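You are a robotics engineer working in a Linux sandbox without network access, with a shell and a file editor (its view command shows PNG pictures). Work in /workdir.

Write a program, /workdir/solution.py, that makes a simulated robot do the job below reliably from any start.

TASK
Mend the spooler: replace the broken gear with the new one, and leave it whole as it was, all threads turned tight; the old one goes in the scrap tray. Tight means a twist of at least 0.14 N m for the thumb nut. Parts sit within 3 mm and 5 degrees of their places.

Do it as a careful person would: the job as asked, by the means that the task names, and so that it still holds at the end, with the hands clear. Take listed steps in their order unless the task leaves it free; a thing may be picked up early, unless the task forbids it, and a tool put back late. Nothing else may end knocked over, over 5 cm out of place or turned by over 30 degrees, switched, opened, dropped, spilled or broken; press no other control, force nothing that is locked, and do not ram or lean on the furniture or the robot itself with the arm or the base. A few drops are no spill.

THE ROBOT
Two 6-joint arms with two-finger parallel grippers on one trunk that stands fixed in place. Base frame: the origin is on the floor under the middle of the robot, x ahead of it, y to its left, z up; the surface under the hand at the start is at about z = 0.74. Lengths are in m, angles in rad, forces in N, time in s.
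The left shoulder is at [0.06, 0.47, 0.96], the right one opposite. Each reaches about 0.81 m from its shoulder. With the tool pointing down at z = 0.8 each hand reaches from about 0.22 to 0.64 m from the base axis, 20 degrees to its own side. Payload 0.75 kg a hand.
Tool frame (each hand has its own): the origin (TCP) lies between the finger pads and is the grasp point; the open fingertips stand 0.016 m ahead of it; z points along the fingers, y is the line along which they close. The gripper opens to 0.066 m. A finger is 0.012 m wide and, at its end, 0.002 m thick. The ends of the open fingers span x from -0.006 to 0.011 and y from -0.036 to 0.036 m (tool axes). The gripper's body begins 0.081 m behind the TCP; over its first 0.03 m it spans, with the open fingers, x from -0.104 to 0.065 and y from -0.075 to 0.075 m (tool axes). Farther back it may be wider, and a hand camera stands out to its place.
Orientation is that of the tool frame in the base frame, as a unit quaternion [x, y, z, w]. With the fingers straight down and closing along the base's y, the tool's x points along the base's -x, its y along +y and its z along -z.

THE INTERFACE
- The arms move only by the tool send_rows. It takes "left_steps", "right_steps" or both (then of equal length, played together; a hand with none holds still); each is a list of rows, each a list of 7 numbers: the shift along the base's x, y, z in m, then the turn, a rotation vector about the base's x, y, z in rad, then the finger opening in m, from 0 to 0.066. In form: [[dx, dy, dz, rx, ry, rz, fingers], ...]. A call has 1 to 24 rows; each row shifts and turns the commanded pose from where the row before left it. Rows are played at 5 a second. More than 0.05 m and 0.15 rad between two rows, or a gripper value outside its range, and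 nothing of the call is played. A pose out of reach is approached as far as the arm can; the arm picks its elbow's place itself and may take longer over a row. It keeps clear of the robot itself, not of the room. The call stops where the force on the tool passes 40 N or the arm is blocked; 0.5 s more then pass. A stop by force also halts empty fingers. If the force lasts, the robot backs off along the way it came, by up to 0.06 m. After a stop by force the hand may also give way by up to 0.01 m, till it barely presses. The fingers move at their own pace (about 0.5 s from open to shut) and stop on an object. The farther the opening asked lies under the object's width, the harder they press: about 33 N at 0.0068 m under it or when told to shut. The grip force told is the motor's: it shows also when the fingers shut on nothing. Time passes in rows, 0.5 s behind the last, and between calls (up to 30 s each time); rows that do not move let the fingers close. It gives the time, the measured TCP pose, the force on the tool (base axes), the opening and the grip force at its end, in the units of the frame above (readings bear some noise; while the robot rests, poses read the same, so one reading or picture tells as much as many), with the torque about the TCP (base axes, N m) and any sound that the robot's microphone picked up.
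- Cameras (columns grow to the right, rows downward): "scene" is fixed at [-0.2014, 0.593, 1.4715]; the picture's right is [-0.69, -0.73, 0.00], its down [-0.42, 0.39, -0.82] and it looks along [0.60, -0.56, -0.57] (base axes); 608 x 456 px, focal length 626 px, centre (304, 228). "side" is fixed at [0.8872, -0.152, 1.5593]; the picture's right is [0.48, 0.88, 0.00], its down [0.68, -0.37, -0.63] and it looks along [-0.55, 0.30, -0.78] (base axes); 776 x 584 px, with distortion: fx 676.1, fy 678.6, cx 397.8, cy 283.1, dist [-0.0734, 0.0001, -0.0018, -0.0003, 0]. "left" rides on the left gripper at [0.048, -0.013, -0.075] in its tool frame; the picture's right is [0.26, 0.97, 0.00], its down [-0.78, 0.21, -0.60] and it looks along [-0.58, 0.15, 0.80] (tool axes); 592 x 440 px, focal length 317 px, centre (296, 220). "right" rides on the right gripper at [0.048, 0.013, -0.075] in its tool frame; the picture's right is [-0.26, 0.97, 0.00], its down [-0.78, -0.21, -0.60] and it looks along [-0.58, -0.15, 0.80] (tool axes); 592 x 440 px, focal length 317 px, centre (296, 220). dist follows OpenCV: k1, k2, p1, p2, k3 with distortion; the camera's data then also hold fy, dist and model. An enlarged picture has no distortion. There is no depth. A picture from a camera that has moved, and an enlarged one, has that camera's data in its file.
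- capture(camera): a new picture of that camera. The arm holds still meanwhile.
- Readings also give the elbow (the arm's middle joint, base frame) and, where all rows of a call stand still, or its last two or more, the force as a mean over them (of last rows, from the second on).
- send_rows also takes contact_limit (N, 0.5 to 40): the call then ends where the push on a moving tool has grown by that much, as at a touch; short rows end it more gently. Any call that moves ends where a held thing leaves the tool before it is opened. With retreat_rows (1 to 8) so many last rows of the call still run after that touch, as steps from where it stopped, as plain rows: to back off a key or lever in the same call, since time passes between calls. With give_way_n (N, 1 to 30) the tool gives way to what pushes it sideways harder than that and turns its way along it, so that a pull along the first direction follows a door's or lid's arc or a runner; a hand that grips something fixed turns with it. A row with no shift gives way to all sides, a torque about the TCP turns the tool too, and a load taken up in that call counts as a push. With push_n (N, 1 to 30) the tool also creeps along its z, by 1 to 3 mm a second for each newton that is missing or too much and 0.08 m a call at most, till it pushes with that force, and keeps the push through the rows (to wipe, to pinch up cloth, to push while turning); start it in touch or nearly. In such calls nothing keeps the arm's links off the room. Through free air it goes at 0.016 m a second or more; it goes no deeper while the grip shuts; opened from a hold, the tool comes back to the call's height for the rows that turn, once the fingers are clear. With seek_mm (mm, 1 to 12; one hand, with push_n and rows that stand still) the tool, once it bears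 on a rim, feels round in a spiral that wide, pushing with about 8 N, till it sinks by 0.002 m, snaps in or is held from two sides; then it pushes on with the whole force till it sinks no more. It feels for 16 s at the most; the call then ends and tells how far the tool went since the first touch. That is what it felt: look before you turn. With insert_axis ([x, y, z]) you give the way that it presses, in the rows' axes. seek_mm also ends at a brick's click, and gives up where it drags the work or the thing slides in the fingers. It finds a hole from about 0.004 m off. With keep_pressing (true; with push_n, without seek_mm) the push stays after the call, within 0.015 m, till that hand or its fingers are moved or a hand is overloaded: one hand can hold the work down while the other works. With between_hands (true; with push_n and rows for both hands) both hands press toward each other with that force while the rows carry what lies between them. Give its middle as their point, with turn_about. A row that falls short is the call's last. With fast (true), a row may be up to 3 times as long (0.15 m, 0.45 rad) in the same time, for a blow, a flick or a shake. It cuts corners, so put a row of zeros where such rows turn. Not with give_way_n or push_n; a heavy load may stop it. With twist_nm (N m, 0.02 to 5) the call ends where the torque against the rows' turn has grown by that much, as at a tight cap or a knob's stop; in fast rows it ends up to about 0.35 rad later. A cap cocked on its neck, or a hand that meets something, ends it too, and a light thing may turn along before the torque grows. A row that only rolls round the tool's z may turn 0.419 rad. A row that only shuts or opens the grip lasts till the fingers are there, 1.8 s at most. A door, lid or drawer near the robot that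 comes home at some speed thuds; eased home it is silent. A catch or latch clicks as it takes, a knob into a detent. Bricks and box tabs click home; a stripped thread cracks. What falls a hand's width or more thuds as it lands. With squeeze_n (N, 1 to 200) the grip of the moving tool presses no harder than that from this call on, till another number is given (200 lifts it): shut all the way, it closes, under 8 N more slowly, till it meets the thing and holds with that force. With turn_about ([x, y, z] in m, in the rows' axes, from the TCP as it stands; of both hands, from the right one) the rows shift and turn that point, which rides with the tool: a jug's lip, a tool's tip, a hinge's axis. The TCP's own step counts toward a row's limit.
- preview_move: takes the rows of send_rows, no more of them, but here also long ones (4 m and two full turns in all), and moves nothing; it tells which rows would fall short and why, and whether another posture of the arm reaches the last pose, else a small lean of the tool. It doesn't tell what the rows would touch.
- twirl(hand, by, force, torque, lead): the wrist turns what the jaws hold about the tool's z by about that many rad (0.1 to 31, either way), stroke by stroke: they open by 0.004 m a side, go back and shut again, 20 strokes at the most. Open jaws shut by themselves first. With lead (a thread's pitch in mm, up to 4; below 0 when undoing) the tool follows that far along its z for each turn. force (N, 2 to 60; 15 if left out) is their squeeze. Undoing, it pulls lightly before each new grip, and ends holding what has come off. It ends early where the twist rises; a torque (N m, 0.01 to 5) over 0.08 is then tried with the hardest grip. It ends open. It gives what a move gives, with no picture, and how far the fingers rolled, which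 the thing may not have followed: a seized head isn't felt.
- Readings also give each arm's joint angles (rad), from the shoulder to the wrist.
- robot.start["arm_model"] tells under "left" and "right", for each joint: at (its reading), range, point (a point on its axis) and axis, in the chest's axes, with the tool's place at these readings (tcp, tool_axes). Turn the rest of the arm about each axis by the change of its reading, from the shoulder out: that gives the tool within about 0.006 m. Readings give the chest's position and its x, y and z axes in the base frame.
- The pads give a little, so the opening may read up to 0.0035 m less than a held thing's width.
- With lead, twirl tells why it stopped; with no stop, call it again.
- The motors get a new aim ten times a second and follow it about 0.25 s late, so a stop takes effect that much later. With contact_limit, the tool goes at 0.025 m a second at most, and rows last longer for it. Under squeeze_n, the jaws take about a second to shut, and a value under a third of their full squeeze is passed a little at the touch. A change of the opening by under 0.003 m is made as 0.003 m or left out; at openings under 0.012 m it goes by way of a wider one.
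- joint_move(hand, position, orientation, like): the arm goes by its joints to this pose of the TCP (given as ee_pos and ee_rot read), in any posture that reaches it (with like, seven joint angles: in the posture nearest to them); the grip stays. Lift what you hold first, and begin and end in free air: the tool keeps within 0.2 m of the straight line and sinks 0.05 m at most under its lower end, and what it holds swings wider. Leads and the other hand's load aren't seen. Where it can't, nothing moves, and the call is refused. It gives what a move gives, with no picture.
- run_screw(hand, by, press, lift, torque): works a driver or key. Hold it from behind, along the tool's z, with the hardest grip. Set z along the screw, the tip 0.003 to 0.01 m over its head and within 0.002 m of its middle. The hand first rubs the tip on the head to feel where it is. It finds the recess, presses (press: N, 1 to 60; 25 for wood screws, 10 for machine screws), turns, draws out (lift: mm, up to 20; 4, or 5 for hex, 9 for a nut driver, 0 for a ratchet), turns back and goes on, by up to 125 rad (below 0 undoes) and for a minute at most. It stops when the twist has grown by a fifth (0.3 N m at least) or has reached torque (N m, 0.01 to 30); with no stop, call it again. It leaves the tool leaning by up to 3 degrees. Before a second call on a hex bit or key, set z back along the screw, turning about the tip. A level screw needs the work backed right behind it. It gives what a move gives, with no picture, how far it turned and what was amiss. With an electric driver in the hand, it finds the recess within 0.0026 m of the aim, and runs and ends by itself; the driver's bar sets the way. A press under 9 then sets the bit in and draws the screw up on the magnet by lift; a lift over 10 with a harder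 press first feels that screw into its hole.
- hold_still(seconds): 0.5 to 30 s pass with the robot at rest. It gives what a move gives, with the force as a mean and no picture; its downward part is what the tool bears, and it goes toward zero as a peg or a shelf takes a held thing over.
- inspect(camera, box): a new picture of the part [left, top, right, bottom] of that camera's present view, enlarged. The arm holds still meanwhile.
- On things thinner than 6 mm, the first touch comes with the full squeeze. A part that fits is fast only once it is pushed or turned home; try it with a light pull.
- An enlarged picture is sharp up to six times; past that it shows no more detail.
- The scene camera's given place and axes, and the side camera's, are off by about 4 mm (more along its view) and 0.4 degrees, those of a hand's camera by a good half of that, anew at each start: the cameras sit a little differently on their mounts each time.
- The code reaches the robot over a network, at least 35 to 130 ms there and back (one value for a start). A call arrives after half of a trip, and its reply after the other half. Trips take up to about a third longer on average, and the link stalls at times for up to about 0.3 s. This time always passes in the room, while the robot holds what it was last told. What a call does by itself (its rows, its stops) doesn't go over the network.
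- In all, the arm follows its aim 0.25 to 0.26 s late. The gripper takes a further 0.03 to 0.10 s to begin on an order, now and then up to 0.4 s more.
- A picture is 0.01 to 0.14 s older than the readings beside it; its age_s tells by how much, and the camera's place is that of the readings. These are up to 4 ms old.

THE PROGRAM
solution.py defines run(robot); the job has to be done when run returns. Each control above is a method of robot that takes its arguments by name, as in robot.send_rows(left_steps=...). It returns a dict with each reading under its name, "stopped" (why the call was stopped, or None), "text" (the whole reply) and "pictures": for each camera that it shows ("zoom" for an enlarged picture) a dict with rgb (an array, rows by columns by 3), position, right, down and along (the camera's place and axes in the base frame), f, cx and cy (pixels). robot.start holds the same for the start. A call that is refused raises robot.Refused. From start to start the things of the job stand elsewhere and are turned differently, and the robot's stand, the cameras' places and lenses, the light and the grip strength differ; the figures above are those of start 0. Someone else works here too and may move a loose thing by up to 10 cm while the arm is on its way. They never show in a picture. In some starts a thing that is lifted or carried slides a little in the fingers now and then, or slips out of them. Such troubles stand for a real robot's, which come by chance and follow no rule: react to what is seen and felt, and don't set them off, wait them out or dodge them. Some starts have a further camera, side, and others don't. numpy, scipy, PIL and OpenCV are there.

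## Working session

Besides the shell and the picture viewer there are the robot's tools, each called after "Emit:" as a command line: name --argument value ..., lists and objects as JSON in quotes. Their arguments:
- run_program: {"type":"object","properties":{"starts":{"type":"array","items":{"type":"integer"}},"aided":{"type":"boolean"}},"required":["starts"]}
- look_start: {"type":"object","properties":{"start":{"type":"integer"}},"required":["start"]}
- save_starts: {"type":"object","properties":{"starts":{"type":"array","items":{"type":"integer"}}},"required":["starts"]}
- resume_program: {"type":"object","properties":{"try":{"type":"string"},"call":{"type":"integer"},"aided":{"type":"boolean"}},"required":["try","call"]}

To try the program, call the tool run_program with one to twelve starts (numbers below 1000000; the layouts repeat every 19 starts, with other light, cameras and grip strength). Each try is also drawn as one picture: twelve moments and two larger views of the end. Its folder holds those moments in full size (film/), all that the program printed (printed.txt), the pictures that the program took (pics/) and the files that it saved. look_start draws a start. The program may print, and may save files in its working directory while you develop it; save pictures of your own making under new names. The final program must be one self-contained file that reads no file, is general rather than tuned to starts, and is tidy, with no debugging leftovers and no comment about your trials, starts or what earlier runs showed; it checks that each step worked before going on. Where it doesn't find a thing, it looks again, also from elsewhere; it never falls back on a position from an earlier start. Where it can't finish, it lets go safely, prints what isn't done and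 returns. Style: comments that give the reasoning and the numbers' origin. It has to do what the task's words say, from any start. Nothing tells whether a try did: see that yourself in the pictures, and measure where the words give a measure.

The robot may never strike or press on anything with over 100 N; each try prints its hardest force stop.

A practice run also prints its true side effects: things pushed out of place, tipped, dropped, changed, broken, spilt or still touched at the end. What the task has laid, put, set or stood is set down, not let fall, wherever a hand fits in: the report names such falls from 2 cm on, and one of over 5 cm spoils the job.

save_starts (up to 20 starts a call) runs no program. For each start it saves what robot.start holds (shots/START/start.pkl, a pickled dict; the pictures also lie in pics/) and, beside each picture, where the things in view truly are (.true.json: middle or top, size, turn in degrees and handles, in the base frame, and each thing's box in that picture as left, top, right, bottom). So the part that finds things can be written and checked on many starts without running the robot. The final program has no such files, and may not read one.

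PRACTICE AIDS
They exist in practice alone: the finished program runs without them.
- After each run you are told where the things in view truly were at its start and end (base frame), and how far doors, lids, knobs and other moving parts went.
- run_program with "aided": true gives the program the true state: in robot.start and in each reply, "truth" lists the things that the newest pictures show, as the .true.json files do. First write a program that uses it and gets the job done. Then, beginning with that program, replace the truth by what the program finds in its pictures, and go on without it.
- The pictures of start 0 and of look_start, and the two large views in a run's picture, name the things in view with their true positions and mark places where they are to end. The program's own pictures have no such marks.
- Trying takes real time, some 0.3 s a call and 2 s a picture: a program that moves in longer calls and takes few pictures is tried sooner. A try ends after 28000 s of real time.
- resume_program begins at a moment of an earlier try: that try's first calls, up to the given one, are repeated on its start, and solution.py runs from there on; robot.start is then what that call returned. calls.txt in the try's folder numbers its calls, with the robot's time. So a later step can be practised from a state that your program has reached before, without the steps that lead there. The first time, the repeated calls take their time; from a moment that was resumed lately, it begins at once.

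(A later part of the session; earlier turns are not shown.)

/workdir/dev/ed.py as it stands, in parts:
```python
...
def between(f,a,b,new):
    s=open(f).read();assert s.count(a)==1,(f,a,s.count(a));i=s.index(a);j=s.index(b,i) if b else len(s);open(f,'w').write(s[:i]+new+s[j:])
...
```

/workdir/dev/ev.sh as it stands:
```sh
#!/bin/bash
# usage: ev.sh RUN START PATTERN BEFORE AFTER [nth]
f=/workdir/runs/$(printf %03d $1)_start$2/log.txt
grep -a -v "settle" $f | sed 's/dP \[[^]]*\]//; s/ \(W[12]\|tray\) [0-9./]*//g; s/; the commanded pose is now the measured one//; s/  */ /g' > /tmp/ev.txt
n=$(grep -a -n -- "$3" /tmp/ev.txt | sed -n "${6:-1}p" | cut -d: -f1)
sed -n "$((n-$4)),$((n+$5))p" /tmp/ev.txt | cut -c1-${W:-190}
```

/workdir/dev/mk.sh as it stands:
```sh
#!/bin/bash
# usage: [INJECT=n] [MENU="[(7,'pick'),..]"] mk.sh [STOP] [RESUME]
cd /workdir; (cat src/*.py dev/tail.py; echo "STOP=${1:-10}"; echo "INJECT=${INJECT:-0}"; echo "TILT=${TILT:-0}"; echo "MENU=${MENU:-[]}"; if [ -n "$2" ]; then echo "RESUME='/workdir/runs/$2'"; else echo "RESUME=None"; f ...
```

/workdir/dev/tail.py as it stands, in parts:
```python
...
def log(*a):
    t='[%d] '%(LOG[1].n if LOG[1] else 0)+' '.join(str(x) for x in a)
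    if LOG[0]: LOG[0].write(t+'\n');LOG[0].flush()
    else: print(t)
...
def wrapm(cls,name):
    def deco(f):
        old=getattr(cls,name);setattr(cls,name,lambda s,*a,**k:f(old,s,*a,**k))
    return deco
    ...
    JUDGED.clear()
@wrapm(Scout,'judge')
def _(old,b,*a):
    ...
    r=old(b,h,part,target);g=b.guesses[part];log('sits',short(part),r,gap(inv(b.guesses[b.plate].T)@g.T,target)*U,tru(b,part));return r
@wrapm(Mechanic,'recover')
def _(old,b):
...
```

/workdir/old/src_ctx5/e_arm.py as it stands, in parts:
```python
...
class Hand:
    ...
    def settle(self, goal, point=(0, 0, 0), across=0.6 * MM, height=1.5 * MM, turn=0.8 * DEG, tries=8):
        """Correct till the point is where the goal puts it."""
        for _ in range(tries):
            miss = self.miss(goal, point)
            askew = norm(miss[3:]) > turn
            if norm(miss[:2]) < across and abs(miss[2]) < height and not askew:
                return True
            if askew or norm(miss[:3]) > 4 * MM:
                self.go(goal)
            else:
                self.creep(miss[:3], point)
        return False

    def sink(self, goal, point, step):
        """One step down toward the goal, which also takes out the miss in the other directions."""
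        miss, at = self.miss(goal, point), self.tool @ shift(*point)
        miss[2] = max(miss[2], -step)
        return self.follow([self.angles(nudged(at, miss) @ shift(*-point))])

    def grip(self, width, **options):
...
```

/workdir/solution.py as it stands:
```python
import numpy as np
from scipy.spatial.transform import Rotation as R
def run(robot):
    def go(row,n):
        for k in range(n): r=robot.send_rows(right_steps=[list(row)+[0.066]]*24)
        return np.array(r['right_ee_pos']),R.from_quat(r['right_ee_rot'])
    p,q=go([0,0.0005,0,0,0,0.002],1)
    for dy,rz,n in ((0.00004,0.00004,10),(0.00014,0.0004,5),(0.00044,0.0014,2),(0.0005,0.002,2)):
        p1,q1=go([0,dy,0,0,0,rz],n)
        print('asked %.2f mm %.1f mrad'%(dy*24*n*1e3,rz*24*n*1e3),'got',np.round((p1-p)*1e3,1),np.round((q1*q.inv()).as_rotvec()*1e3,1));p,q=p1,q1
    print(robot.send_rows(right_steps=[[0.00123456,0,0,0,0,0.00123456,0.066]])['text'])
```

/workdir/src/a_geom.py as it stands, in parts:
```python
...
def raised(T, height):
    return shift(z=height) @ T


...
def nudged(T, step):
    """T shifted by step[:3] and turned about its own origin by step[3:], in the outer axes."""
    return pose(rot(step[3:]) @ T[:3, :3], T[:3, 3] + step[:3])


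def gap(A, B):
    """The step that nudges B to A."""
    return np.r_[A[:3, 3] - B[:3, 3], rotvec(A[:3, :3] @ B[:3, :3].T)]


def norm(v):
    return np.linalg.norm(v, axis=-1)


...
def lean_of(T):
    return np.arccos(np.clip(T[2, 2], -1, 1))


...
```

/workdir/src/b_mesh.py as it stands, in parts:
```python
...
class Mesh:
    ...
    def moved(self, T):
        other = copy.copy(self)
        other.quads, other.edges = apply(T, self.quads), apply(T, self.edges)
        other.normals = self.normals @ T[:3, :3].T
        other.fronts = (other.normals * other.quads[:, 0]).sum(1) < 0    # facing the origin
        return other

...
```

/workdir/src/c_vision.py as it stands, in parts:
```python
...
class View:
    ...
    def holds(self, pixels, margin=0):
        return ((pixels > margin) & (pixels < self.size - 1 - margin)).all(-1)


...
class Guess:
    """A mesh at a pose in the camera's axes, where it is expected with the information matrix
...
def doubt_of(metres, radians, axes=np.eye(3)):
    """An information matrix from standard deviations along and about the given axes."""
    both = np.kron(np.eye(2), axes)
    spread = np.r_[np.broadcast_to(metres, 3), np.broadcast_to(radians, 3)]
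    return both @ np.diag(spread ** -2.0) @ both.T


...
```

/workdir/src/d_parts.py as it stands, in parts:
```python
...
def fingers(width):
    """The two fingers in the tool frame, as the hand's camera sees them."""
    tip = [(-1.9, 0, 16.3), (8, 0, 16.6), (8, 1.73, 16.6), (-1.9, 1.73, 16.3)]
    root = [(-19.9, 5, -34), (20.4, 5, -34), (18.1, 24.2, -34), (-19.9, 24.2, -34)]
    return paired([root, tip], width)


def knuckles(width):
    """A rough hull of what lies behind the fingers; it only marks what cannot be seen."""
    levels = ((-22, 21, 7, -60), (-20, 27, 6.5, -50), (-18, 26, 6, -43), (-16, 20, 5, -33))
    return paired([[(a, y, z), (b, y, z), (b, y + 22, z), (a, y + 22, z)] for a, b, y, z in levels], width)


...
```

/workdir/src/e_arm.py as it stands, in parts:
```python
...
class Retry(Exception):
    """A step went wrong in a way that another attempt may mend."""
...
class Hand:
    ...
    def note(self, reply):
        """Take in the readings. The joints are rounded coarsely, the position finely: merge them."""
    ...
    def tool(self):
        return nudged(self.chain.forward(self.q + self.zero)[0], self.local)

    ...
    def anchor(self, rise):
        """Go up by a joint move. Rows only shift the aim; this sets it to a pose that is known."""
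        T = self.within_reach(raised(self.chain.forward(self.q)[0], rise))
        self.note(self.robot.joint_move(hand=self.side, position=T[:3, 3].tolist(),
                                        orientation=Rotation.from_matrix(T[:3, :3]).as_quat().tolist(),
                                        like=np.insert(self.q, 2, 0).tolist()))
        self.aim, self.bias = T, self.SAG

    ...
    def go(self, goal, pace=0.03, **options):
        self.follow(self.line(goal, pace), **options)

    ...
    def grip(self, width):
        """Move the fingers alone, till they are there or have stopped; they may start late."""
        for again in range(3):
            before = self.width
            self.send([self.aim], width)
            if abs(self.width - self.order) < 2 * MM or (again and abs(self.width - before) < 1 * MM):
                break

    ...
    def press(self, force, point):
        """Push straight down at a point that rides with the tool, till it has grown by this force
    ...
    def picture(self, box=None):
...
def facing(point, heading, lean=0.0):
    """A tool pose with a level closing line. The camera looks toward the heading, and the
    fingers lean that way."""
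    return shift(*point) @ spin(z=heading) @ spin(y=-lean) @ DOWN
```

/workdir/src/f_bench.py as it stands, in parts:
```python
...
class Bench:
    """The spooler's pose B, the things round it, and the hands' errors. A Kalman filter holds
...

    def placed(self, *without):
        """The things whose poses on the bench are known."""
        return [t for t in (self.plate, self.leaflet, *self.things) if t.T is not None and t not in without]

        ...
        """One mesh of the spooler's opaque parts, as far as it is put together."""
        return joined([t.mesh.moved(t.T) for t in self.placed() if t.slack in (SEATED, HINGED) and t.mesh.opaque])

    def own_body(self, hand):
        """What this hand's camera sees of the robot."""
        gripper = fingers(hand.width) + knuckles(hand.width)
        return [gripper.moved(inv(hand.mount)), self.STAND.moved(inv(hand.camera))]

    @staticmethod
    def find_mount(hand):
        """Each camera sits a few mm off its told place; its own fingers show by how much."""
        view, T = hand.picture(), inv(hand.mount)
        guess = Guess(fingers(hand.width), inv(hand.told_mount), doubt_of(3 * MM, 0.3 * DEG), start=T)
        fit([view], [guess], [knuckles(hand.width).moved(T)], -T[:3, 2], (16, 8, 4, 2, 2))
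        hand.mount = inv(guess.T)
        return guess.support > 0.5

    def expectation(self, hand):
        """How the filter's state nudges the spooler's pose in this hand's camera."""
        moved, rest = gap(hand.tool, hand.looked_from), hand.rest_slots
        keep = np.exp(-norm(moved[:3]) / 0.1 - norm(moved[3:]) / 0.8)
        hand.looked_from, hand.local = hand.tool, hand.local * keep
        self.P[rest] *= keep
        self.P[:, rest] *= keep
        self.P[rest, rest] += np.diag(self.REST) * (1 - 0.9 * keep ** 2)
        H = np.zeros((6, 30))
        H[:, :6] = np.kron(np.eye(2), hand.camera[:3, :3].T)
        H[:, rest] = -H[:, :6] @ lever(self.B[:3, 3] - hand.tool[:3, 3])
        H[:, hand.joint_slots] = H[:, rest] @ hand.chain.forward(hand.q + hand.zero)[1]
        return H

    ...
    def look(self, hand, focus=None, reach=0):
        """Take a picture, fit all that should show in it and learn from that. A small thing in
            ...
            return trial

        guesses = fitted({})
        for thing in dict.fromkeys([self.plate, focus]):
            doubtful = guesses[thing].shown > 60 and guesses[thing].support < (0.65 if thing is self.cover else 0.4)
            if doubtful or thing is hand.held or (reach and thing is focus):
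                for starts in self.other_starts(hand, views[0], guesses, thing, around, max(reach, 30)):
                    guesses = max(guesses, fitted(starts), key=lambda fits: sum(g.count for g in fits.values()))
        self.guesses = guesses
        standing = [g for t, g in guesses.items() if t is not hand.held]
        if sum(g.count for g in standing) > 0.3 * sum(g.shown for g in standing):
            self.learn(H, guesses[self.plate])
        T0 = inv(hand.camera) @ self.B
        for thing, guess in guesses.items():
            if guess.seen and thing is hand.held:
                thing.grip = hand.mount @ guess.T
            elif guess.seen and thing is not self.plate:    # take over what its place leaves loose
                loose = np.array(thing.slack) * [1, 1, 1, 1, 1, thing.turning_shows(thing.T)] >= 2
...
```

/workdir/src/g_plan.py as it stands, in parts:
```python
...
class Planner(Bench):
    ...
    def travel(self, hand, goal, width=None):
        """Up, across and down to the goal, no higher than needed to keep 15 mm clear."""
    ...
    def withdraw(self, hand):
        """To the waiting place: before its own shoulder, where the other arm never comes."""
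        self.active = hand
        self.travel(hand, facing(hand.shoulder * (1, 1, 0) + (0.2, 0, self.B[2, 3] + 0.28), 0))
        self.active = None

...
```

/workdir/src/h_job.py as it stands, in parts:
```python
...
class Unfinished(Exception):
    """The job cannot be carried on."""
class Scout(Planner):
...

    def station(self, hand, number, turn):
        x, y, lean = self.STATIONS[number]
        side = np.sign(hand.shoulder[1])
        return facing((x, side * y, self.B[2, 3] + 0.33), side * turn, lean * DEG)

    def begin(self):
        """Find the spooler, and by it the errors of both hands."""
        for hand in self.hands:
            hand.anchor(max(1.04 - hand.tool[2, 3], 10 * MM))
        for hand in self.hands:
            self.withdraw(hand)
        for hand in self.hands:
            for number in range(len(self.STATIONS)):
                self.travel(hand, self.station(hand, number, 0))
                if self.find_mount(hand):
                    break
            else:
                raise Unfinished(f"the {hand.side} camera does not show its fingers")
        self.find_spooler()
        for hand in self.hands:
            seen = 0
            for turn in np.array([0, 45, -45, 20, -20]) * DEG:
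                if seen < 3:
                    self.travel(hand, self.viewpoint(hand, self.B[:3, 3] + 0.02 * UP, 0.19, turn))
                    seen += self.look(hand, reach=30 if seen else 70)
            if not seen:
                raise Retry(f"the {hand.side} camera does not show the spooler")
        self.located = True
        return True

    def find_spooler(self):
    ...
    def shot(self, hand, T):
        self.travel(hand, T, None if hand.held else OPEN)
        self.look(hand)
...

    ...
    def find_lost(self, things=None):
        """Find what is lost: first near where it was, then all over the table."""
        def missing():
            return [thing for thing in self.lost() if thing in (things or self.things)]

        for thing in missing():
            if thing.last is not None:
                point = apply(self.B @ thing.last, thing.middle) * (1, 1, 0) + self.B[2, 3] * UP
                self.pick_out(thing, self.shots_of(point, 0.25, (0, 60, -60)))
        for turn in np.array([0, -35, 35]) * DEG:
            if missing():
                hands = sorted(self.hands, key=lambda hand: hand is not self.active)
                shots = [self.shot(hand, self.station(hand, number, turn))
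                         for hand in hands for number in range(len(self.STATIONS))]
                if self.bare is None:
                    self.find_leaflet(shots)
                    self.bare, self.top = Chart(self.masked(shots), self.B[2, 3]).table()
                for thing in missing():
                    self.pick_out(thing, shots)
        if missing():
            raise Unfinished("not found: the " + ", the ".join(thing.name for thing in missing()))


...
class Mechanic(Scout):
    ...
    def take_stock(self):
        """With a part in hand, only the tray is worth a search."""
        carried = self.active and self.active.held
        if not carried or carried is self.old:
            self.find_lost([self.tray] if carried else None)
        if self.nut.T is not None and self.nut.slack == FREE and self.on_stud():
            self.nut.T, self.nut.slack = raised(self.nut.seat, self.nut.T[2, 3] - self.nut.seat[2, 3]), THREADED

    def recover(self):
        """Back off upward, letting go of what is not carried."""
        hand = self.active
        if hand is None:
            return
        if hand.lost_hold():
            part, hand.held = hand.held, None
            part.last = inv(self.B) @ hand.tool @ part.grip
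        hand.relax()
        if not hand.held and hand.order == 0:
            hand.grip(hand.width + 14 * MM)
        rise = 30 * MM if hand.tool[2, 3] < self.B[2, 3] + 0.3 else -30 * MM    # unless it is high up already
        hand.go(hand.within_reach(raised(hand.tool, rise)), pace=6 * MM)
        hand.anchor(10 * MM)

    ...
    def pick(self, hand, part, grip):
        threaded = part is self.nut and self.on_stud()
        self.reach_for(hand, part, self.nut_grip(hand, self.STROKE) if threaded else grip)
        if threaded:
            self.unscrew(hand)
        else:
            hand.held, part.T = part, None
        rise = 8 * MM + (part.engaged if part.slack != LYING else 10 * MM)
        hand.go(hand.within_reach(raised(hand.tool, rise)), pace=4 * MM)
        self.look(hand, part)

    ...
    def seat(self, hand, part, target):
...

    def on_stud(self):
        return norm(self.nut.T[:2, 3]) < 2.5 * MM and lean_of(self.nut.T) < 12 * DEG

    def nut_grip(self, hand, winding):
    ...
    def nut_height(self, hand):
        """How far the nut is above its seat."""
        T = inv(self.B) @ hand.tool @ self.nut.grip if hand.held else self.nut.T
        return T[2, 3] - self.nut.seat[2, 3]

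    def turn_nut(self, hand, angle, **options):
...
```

View /workdir/runs/058_start74/film.png

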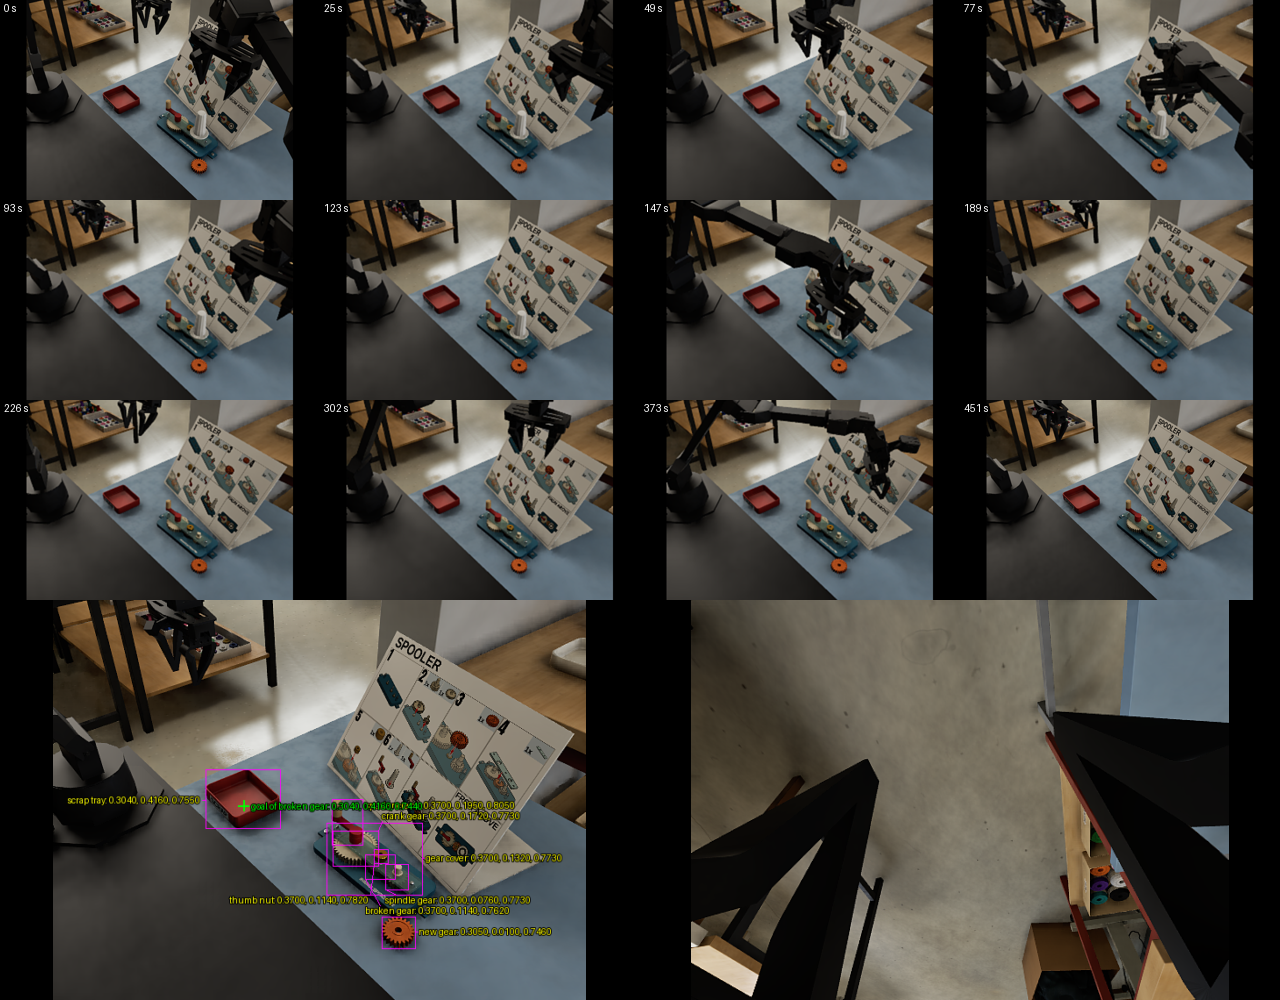

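```bash
cd /workdir && W=200 dev/ev.sh 58 74 "plan cone" 0 16; grep -a "plan cone" runs/05[2348]_start*/log.txt | grep -v " -> " | awk -F: '!s[$1]++' | sed 's/runs.//; s/.log.txt:\[[0-9]*\] plan cone//; s/hd.*//' | awk '{n=$1; sub(/.*start/,"",n); print n%19, $0}' | sort -n | paste - - - ; sed -n '/def cone/,/^def [a-z]*(/p' src/d_parts.py;  sed -n '/def stand/,$p' src/d_parts.py; sed -n '96,112p' runs/058_start74/calls.txt | tr '\n' ';'
```

```text
[84] plan cone left [378 77 865] hd -30 lean 0 s0.516 c77 -> [502 478 827] hd -30 lean 0 s0.448 c19 0.6s
[86] travel l [377 77 935] hd -30 lean 0 calls 2 miss [-1.1 -1.9 0.3 -0.1 0.2 -0.1]
[87] look l cone OK 0.2s plate 0.54/194 new 0.75/92 old 0.25/37 cover 0.56/69 nut 0.64/61 crank 0.80/193 cone 0.90/198 | d [-0. -0.1 -0. -0.1 -0.5 0. ]
[89] look l cone OK 0.2s plate 0.65/277 new 0.75/149 old 0.28/50 cover 0.58/89 nut 0.67/73 crank 0.81/176 cone 0.85/245 | d [ 0. -0.1 -0.2 -0.1 -0.6 -0.1]
[95] advance left -1.3 xy [ 0.6 -0.3] z/F 20.0/2 17.6/0 14.2/2 7.6/-0 4.9/2 0.7/2 -1.3/1
[101] grip w 28.6 force 31.6 {}
[102] !! heard: pop
[103] look l cone OK 1.4s plate 0.66/271 new 0.76/145 old 0.28/49 cover 0.57/80 nut 0.69/73 crank 0.79/170 cone 0.77/256 | d [-0.7 -0.5 -0. 0.3 -1. -0.3] inhand [ 4.2 -0.1 10.5]
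[103] plan cone left [504 477 827] hd -30 lean 1 s0.449 c17 0.0s
[106] !! stopped: stopped in row 6 (left hand): the held thing left the tool
[106] !! PRINT Trying again: the left arm stopped: stopped in row 6 (left hand): the held thing left the tool
[106] !! RECOVER
[107] !! TRUTH moved winding cone [0.496, 0.555, 0.757] -> [0.433, 1.405, 0.076] yaw -115.0 tilt 36
[107] !! heard: thud, thud
[108] !! TRUTH moved winding cone [0.433, 1.405, 0.076] -> [0.378, 1.803, 0.023] yaw 169.0 tilt 101
[108] !! heard: thud
[109] !! TRUTH moved winding cone [0.378, 1.803, 0.023] -> [0.366, 1.806, 0.023] yaw 172.0 tilt 101
0 052_start0 left [326 318 826] 	1 052_start1 left [518 382 827] 	1 053_start20 left [517 399 827] 
2 052_start2 right [ 503 -287  827] 	2 054_start40 right [ 343 -285  828] 	3 052_start3 right [ 440 -334  827] 
3 053_start22 right [ 438 -335  826] 	3 054_start41 right [ 439 -335  826] 	4 053_start23 right [ 311 -317  827] 
4 054_start42 right [ 311 -301  825] 	5 052_start5 right [ 357 -240  826] 	5 053_start24 right [ 356 -239  826] 
5 054_start43 right [ 358 -238  827] 	6 052_start6 left [519 414 829] 	6 053_start25 left [520 414 828] 
6 054_start44 left [519 414 828] 	7 054_start45 right [ 342 -222  828] 	7 058_start64 right [ 342 -222  826] 
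8 053_start27 left [406 382 825] 	8 054_start46 left [406 383 826] 	8 058_start65 left [406 382 826] 
9 054_start47 right [ 566 -367  825] 	9 058_start66 right [ 568 -366  827] 	10 052_start10 right [ 437 -287  827] 
10 053_start29 right [ 420 -287  827] 	10 054_start48 right [ 438 -286  828] 	10 058_start67 right [ 439 -285  826] 
11 054_start49 left [278 268 828] 	11 058_start68 left [277 270 827] 	12 052_start12 right [ 374 -383  826] 
12 053_start31 right [ 375 -383  827] 	12 054_start50 right [ 376 -382  826] 	12 058_start69 right [ 376 -382  827] 
13 052_start13 left [565 367 824] 	13 054_start51 left [565 367 825] 	13 058_start70 left [566 367 827] 
14 053_start33 left [549 351 826] 	14 058_start71 left [550 367 828] 	15 052_start15 left [326 270 826] 
15 053_start34 left [326 269 826] 	15 058_start72 left [326 270 823] 	16 052_start16 right [ 373 -238  826] 
16 053_start35 right [ 326 -238  827] 	16 058_start73 right [ 326 -238  827] 	17 052_start17 left [503 478 828] 
17 053_start36 left [502 479 828] 	17 058_start74 left [504 477 827] 	18 058_start75 left [357 367 829] 
def cone():
    return lathe([(0, 0), (11.2, 0), (11.2, 14), (28, 14), (29.25, 15), (29.25, 16), (28, 17), (19.6, 17),
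                  (13.75, 93.3), (12.25, 96), (0, 96)], "white")


def tray():
def stand():
    """The robot's own stand in the base frame: the space that preview_move keeps the hands out of."""
    return joined([block(60, y, y + 100, 740, 826, "black") for y in range(-600, 600, 100)]).moved(shift(x=0.113))


def fingers(width):
    """The two fingers in the tool frame, as the hand's camera sees them."""
    tip = [(-1.9, 0, 16.3), (8, 0, 16.6), (8, 1.73, 16.6), (-1.9, 1.73, 16.3)]
    root = [(-19.9, 5, -34), (20.4, 5, -34), (18.1, 24.2, -34), (-19.9, 24.2, -34)]
    return paired([root, tip], width)


def knuckles(width):
    """A rough hull of what lies behind the fingers; it only marks what cannot be seen."""
    levels = ((-22, 21, 7, -60), (-20, 27, 6.5, -50), (-18, 26, 6, -43), (-16, 20, 5, -33))
    return paired([[(a, y, z), (b, y, z), (b, y + 22, z), (a, y + 22, z)] for a, b, y, z in levels], width)


def paired(rings, width):
    rings = np.array(rings, float) + (0, width / 2 / MM, 0)
    return capped(list(rings), "black") + capped(list(rings[:, ::-1] * (1, -1, 1)), "black")
96 156.9 s send_rows;97 157.7 s send_rows;98 158.5 s send_rows;99 159.3 s send_rows;100 160.8 s send_rows;101 161.6 s send_rows;102 163.3 s send_rows;103 163.4 s capture;104 166.3 s send_rows;105 169.8 s send_rows;106 171.6 s send_rows;107 172.4 s send_rows;108 173.3 s send_rows;109 175.2 s send_rows;110 176.0 s joint_move;111 177.3 s send_rows;112 179.1 s send_rows;
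```

```bash
cd /workdir && cp -r src old/src_ctx12 && cat > /tmp/e.py <<'E'
from ed import *
# rows rounded as the robot rounds them
between(A,'''        """Move the aim through these poses, in rows no longer than the robot takes."""''','''            self.note(reply)
            self.aim = part[-1]''','''        """Move the aim through these poses, in rows no longer than the robot takes. It rounds rows
        to four places; so does this, or the tracked aim would drift from the true one."""
        self.order = self.order if width is None else float(np.clip(width, 0, OPEN))
        aims = [self.aim]
        for T in poses:
            last, step = aims[-1], gap(T, aims[-1])
            count = int(max(norm(step[:3]) / 0.048, norm(step[3:]) / turn)) + 1
            aims += [nudged(last, np.round(step / count, 4) * (k + 1)) for k in range(count)]
        for k in range(0, len(aims) - 1, 24):
            part = aims[k:k + 25]
            rows = [[*map(float, gap(b, a)), self.order] for a, b in zip(part, part[1:])]
            reply = self.robot.send_rows(**{self.side + "_steps": rows}, **options)
''')
E
cat dev/ed.py; sed -n '/^def nudged/,/^def [a-z]*(/p;/^def gap/,/^def [a-z]*(/p' src/a_geom.py; sed -n 1,40p src/a_geom.py
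```

```text
def sub(f,a,b,n=1):
    s=open(f).read();assert s.count(a)>=1,(f,a);assert n==0 or s.count(a)==n,(f,a,s.count(a));open(f,'w').write(s.replace(a,b))
def between(f,a,b,new):
    s=open(f).read();assert s.count(a)==1,(f,a,s.count(a));i=s.index(a);j=s.index(b,i) if b else len(s);open(f,'w').write(s[:i]+new+s[j:])
G0,M,C,D,A,F,G,H=['/workdir/src/%s.py'%n for n in 'a_geom b_mesh c_vision d_parts e_arm f_bench g_plan h_job'.split()];T='/workdir/dev/tail.py'
def nudged(T, step):
    """T shifted by step[:3] and turned about its own origin by step[3:], in the outer axes."""
    return pose(rot(step[3:]) @ T[:3, :3], T[:3, 3] + step[:3])


def gap(A, B):
def gap(A, B):
    """The step that nudges B to A."""
    return np.r_[A[:3, 3] - B[:3, 3], rotvec(A[:3, :3] @ B[:3, :3].T)]


def norm(v):
"""Mend the hand spooler: take it apart down to the broken gear, put that in the scrap tray, and
build it up again round the new one.

The bores leave about 0.3 mm of play, while the arms' readings are off by millimetres and degrees.
So the work is steered by the hand cameras: the known shapes of the things are fitted to the edges
in each picture, which gives the spooler's pose, the arm's own errors and how a held part lies in
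the fingers. Grips, parking places and ways are chosen from these poses as the work goes on.
Every step is judged by what is then seen and felt, and is repeated from there if it has failed.

From the bottom up: poses, shapes, picture fitting, Hand (one arm), Bench (what is known),
Planner (grips and ways), Scout (searching) and Mechanic (the steps of the job).
"""

import copy
from functools import partial

import cv2
import numpy as np
from scipy.spatial.transform import Rotation

MM = 0.001
DEG = np.pi / 180
UP = np.array([0.0, 0.0, 1.0])


# ---------------------------------------------------------------- poses (4 x 4 matrices)

def rot(vector):
    return cv2.Rodrigues(np.array(vector, float))[0]


def rotvec(matrix):
    return cv2.Rodrigues(np.array(matrix, float))[0].ravel()


def pose(R=np.eye(3), p=(0, 0, 0)):
    T = np.eye(4)
    T[:3, :3], T[:3, 3] = R, p
    return T
```

```bash
cd /workdir && cat >> /tmp/e.py <<'E'
# the camera's mount from several pictures
between(F,'''    @staticmethod
    def find_mount''','''    def expectation''','''    @staticmethod
    def find_mount(hand, views):
        """Each camera sits a few mm off its told place; its own fingers show by how much. It takes
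        several backgrounds: against a dark one, an inner edge of a finger may pass for its outline."""
        T = inv(hand.told_mount)
        guess = Guess(fingers(hand.width), T, doubt_of(3 * MM, 0.3 * DEG))
        fit(views, [guess], [knuckles(hand.width).moved(T)], -T[:3, 2], (48, 24, 12, 6, 3, 2))
        hand.mount = inv(guess.T)
        return guess.support > 0.5

''')
between(H,'''    def station(self''','''        self.find_spooler()
''','''    def stations(self, hand, turn):
        side = np.sign(hand.shoulder[1])
        return [facing((x, side * y, self.B[2, 3] + 0.33), side * turn, lean * DEG) for x, y, lean in self.STATIONS]

    def tour(self, hand, turn):
        """Go from station to station, and give a picture at each."""
        for T in self.stations(hand, turn):
            self.travel(hand, T)
            yield hand.picture()

    def begin(self):
        """Find the spooler, and by it the errors of both hands."""
        for hand in self.hands:
            hand.anchor(max(1.04 - hand.tool[2, 3], 10 * MM))
        for hand in self.hands:
            self.withdraw(hand)
        for hand in self.hands:
            if not any(self.find_mount(hand, list(self.tour(hand, turn * DEG))) for turn in (0, -30, 30)):
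                raise Unfinished(f"the {hand.side} camera does not show its fingers")
''')
sub(H,'''                for number in range(len(self.STATIONS)):
                    self.travel(hand, self.station(hand, number, turn))
                    shots.append((hand.picture(), hand.camera, self.own_body(hand)))
''','''                for view in self.tour(hand, turn):
                    shots.append((view, hand.camera, self.own_body(hand)))
''')
sub(H,'''                shots = [self.shot(hand, self.station(hand, number, turn))
                         for hand in hands for number in range(len(self.STATIONS))]
''','''                shots = [self.shot(hand, T) for hand in hands for T in self.stations(hand, turn)]
''')
# a held part needs less evidence
sub(F,'''        self.guesses = guesses
''','''        if hand.held:    # the grip tells that it is there; the nut mirrors the black gripper and shows badly
            guesses[hand.held].seen |= guesses[hand.held].support > 0.18 and guesses[hand.held].count > 60
        self.guesses = guesses
''')
# the nut is checked before the fingers open
sub(H,'''self.nut.slack == FREE and self.on_stud():''','''self.nut.slack == FREE and self.on_stud(self.nut.T):''')
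sub(H,'''threaded = part is self.nut and self.on_stud()''','''threaded = part is self.nut and self.on_stud(part.T)''')
sub(H,'''    def on_stud(self):
        return norm(self.nut.T[:2, 3]) < 2.5 * MM and lean_of(self.nut.T) < 12 * DEG
''','''    @staticmethod
    def on_stud(T):
        return norm(T[:2, 3]) < 2.5 * MM and lean_of(T) < 12 * DEG
''')
sub(H,'''        """How far the nut is above its seat."""
        T = inv(self.B) @ hand.tool @ self.nut.grip if hand.held else self.nut.T
        return T[2, 3] - self.nut.seat[2, 3]
''','''        """How far the nut is above its seat."""
        return (self.held_pose(hand) if hand.held else self.nut.T)[2, 3] - self.nut.seat[2, 3]
''')
sub(H,'''            part, hand.held = hand.held, None
            part.last = inv(self.B) @ hand.tool @ part.grip
''','''            hand.held.last, hand.held = self.held_pose(hand), None
''')
sub(F,'''    def placed(self, *without):''','''    def held_pose(self, hand):
        """The pose in the bench frame of what this hand holds."""
        return inv(self.B) @ hand.tool @ hand.held.grip

    def placed(self, *without):''')
sub(H,'''            return False
        nut.T, nut.slack, hand.held = raised(nut.seat, self.nut_height(hand)), THREADED, None
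''','''            return False
        # It may have slid in the fingers instead, on the stud's tip or beside it, and would fall when let go.
        hand.press(4, nut.grip[:3, 3])
        self.look(hand, nut)
        if not (self.on_stud(self.held_pose(hand)) and 3 * MM < self.nut_height(hand) < 7.5 * MM):
            raise Retry("the thumb nut did not go onto its stud")
        nut.T, nut.slack, hand.held = raised(nut.seat, self.nut_height(hand)), THREADED, None
''')
sub(T,'''@wrapm(Mechanic,'recover')''','''@wrapm(Mechanic,'tighten')
def _(old,b,h):
    log('!! nut on stud: height %.1f'%(b.nut_height(h)*1e3),(inv(b.B)@h.tool@b.nut.grip)[:2,3]*1e3);return old(b,h)
@wrapm(Mechanic,'recover')''')
sub(T,'''@wrapm(Scout,'judge')''','''_fm=Bench.find_mount
def _f(h,views):
    r=_fm(h,views);log('mount',h.side,r,gap(h.mount,h.told_mount)*U);return r
Bench.find_mount=staticmethod(_f)
@wrapm(Scout,'judge')''')
E
dev/py /tmp/e.py && dev/mk.sh && grep -n "self.station(\|on_stud()" solution.py; sed -n '/def send/,/def anchor/p' src/e_arm.py
```

```text
    def send(self, poses, width=None, turn=0.145, **options):
        """Move the aim through these poses, in rows no longer than the robot takes. It rounds rows
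        to four places; so does this, or the tracked aim would drift from the true one."""
        self.order = self.order if width is None else float(np.clip(width, 0, OPEN))
        aims = [self.aim]
        for T in poses:
            last, step = aims[-1], gap(T, aims[-1])
            count = int(max(norm(step[:3]) / 0.048, norm(step[3:]) / turn)) + 1
            aims += [nudged(last, np.round(step / count, 4) * (k + 1)) for k in range(count)]
        for k in range(0, len(aims) - 1, 24):
            part = aims[k:k + 25]
            rows = [[*map(float, gap(b, a)), self.order] for a, b in zip(part, part[1:])]
            reply = self.robot.send_rows(**{self.side + "_steps": rows}, **options)
            self.note(reply)
            self.aim = part[-1]
            if reply["stopped"] or "out of reach" in reply["text"]:
                self.aim = self.chain.forward(self.q)[0]    # the robot puts the aim about where the tool is
                raise Retry(f"the {self.side} arm stopped: {reply['stopped'] or 'out of reach'}")
            if self.lost_hold():
                raise Retry(f"the {self.held.name} slipped out")

    def anchor(self, rise):
```

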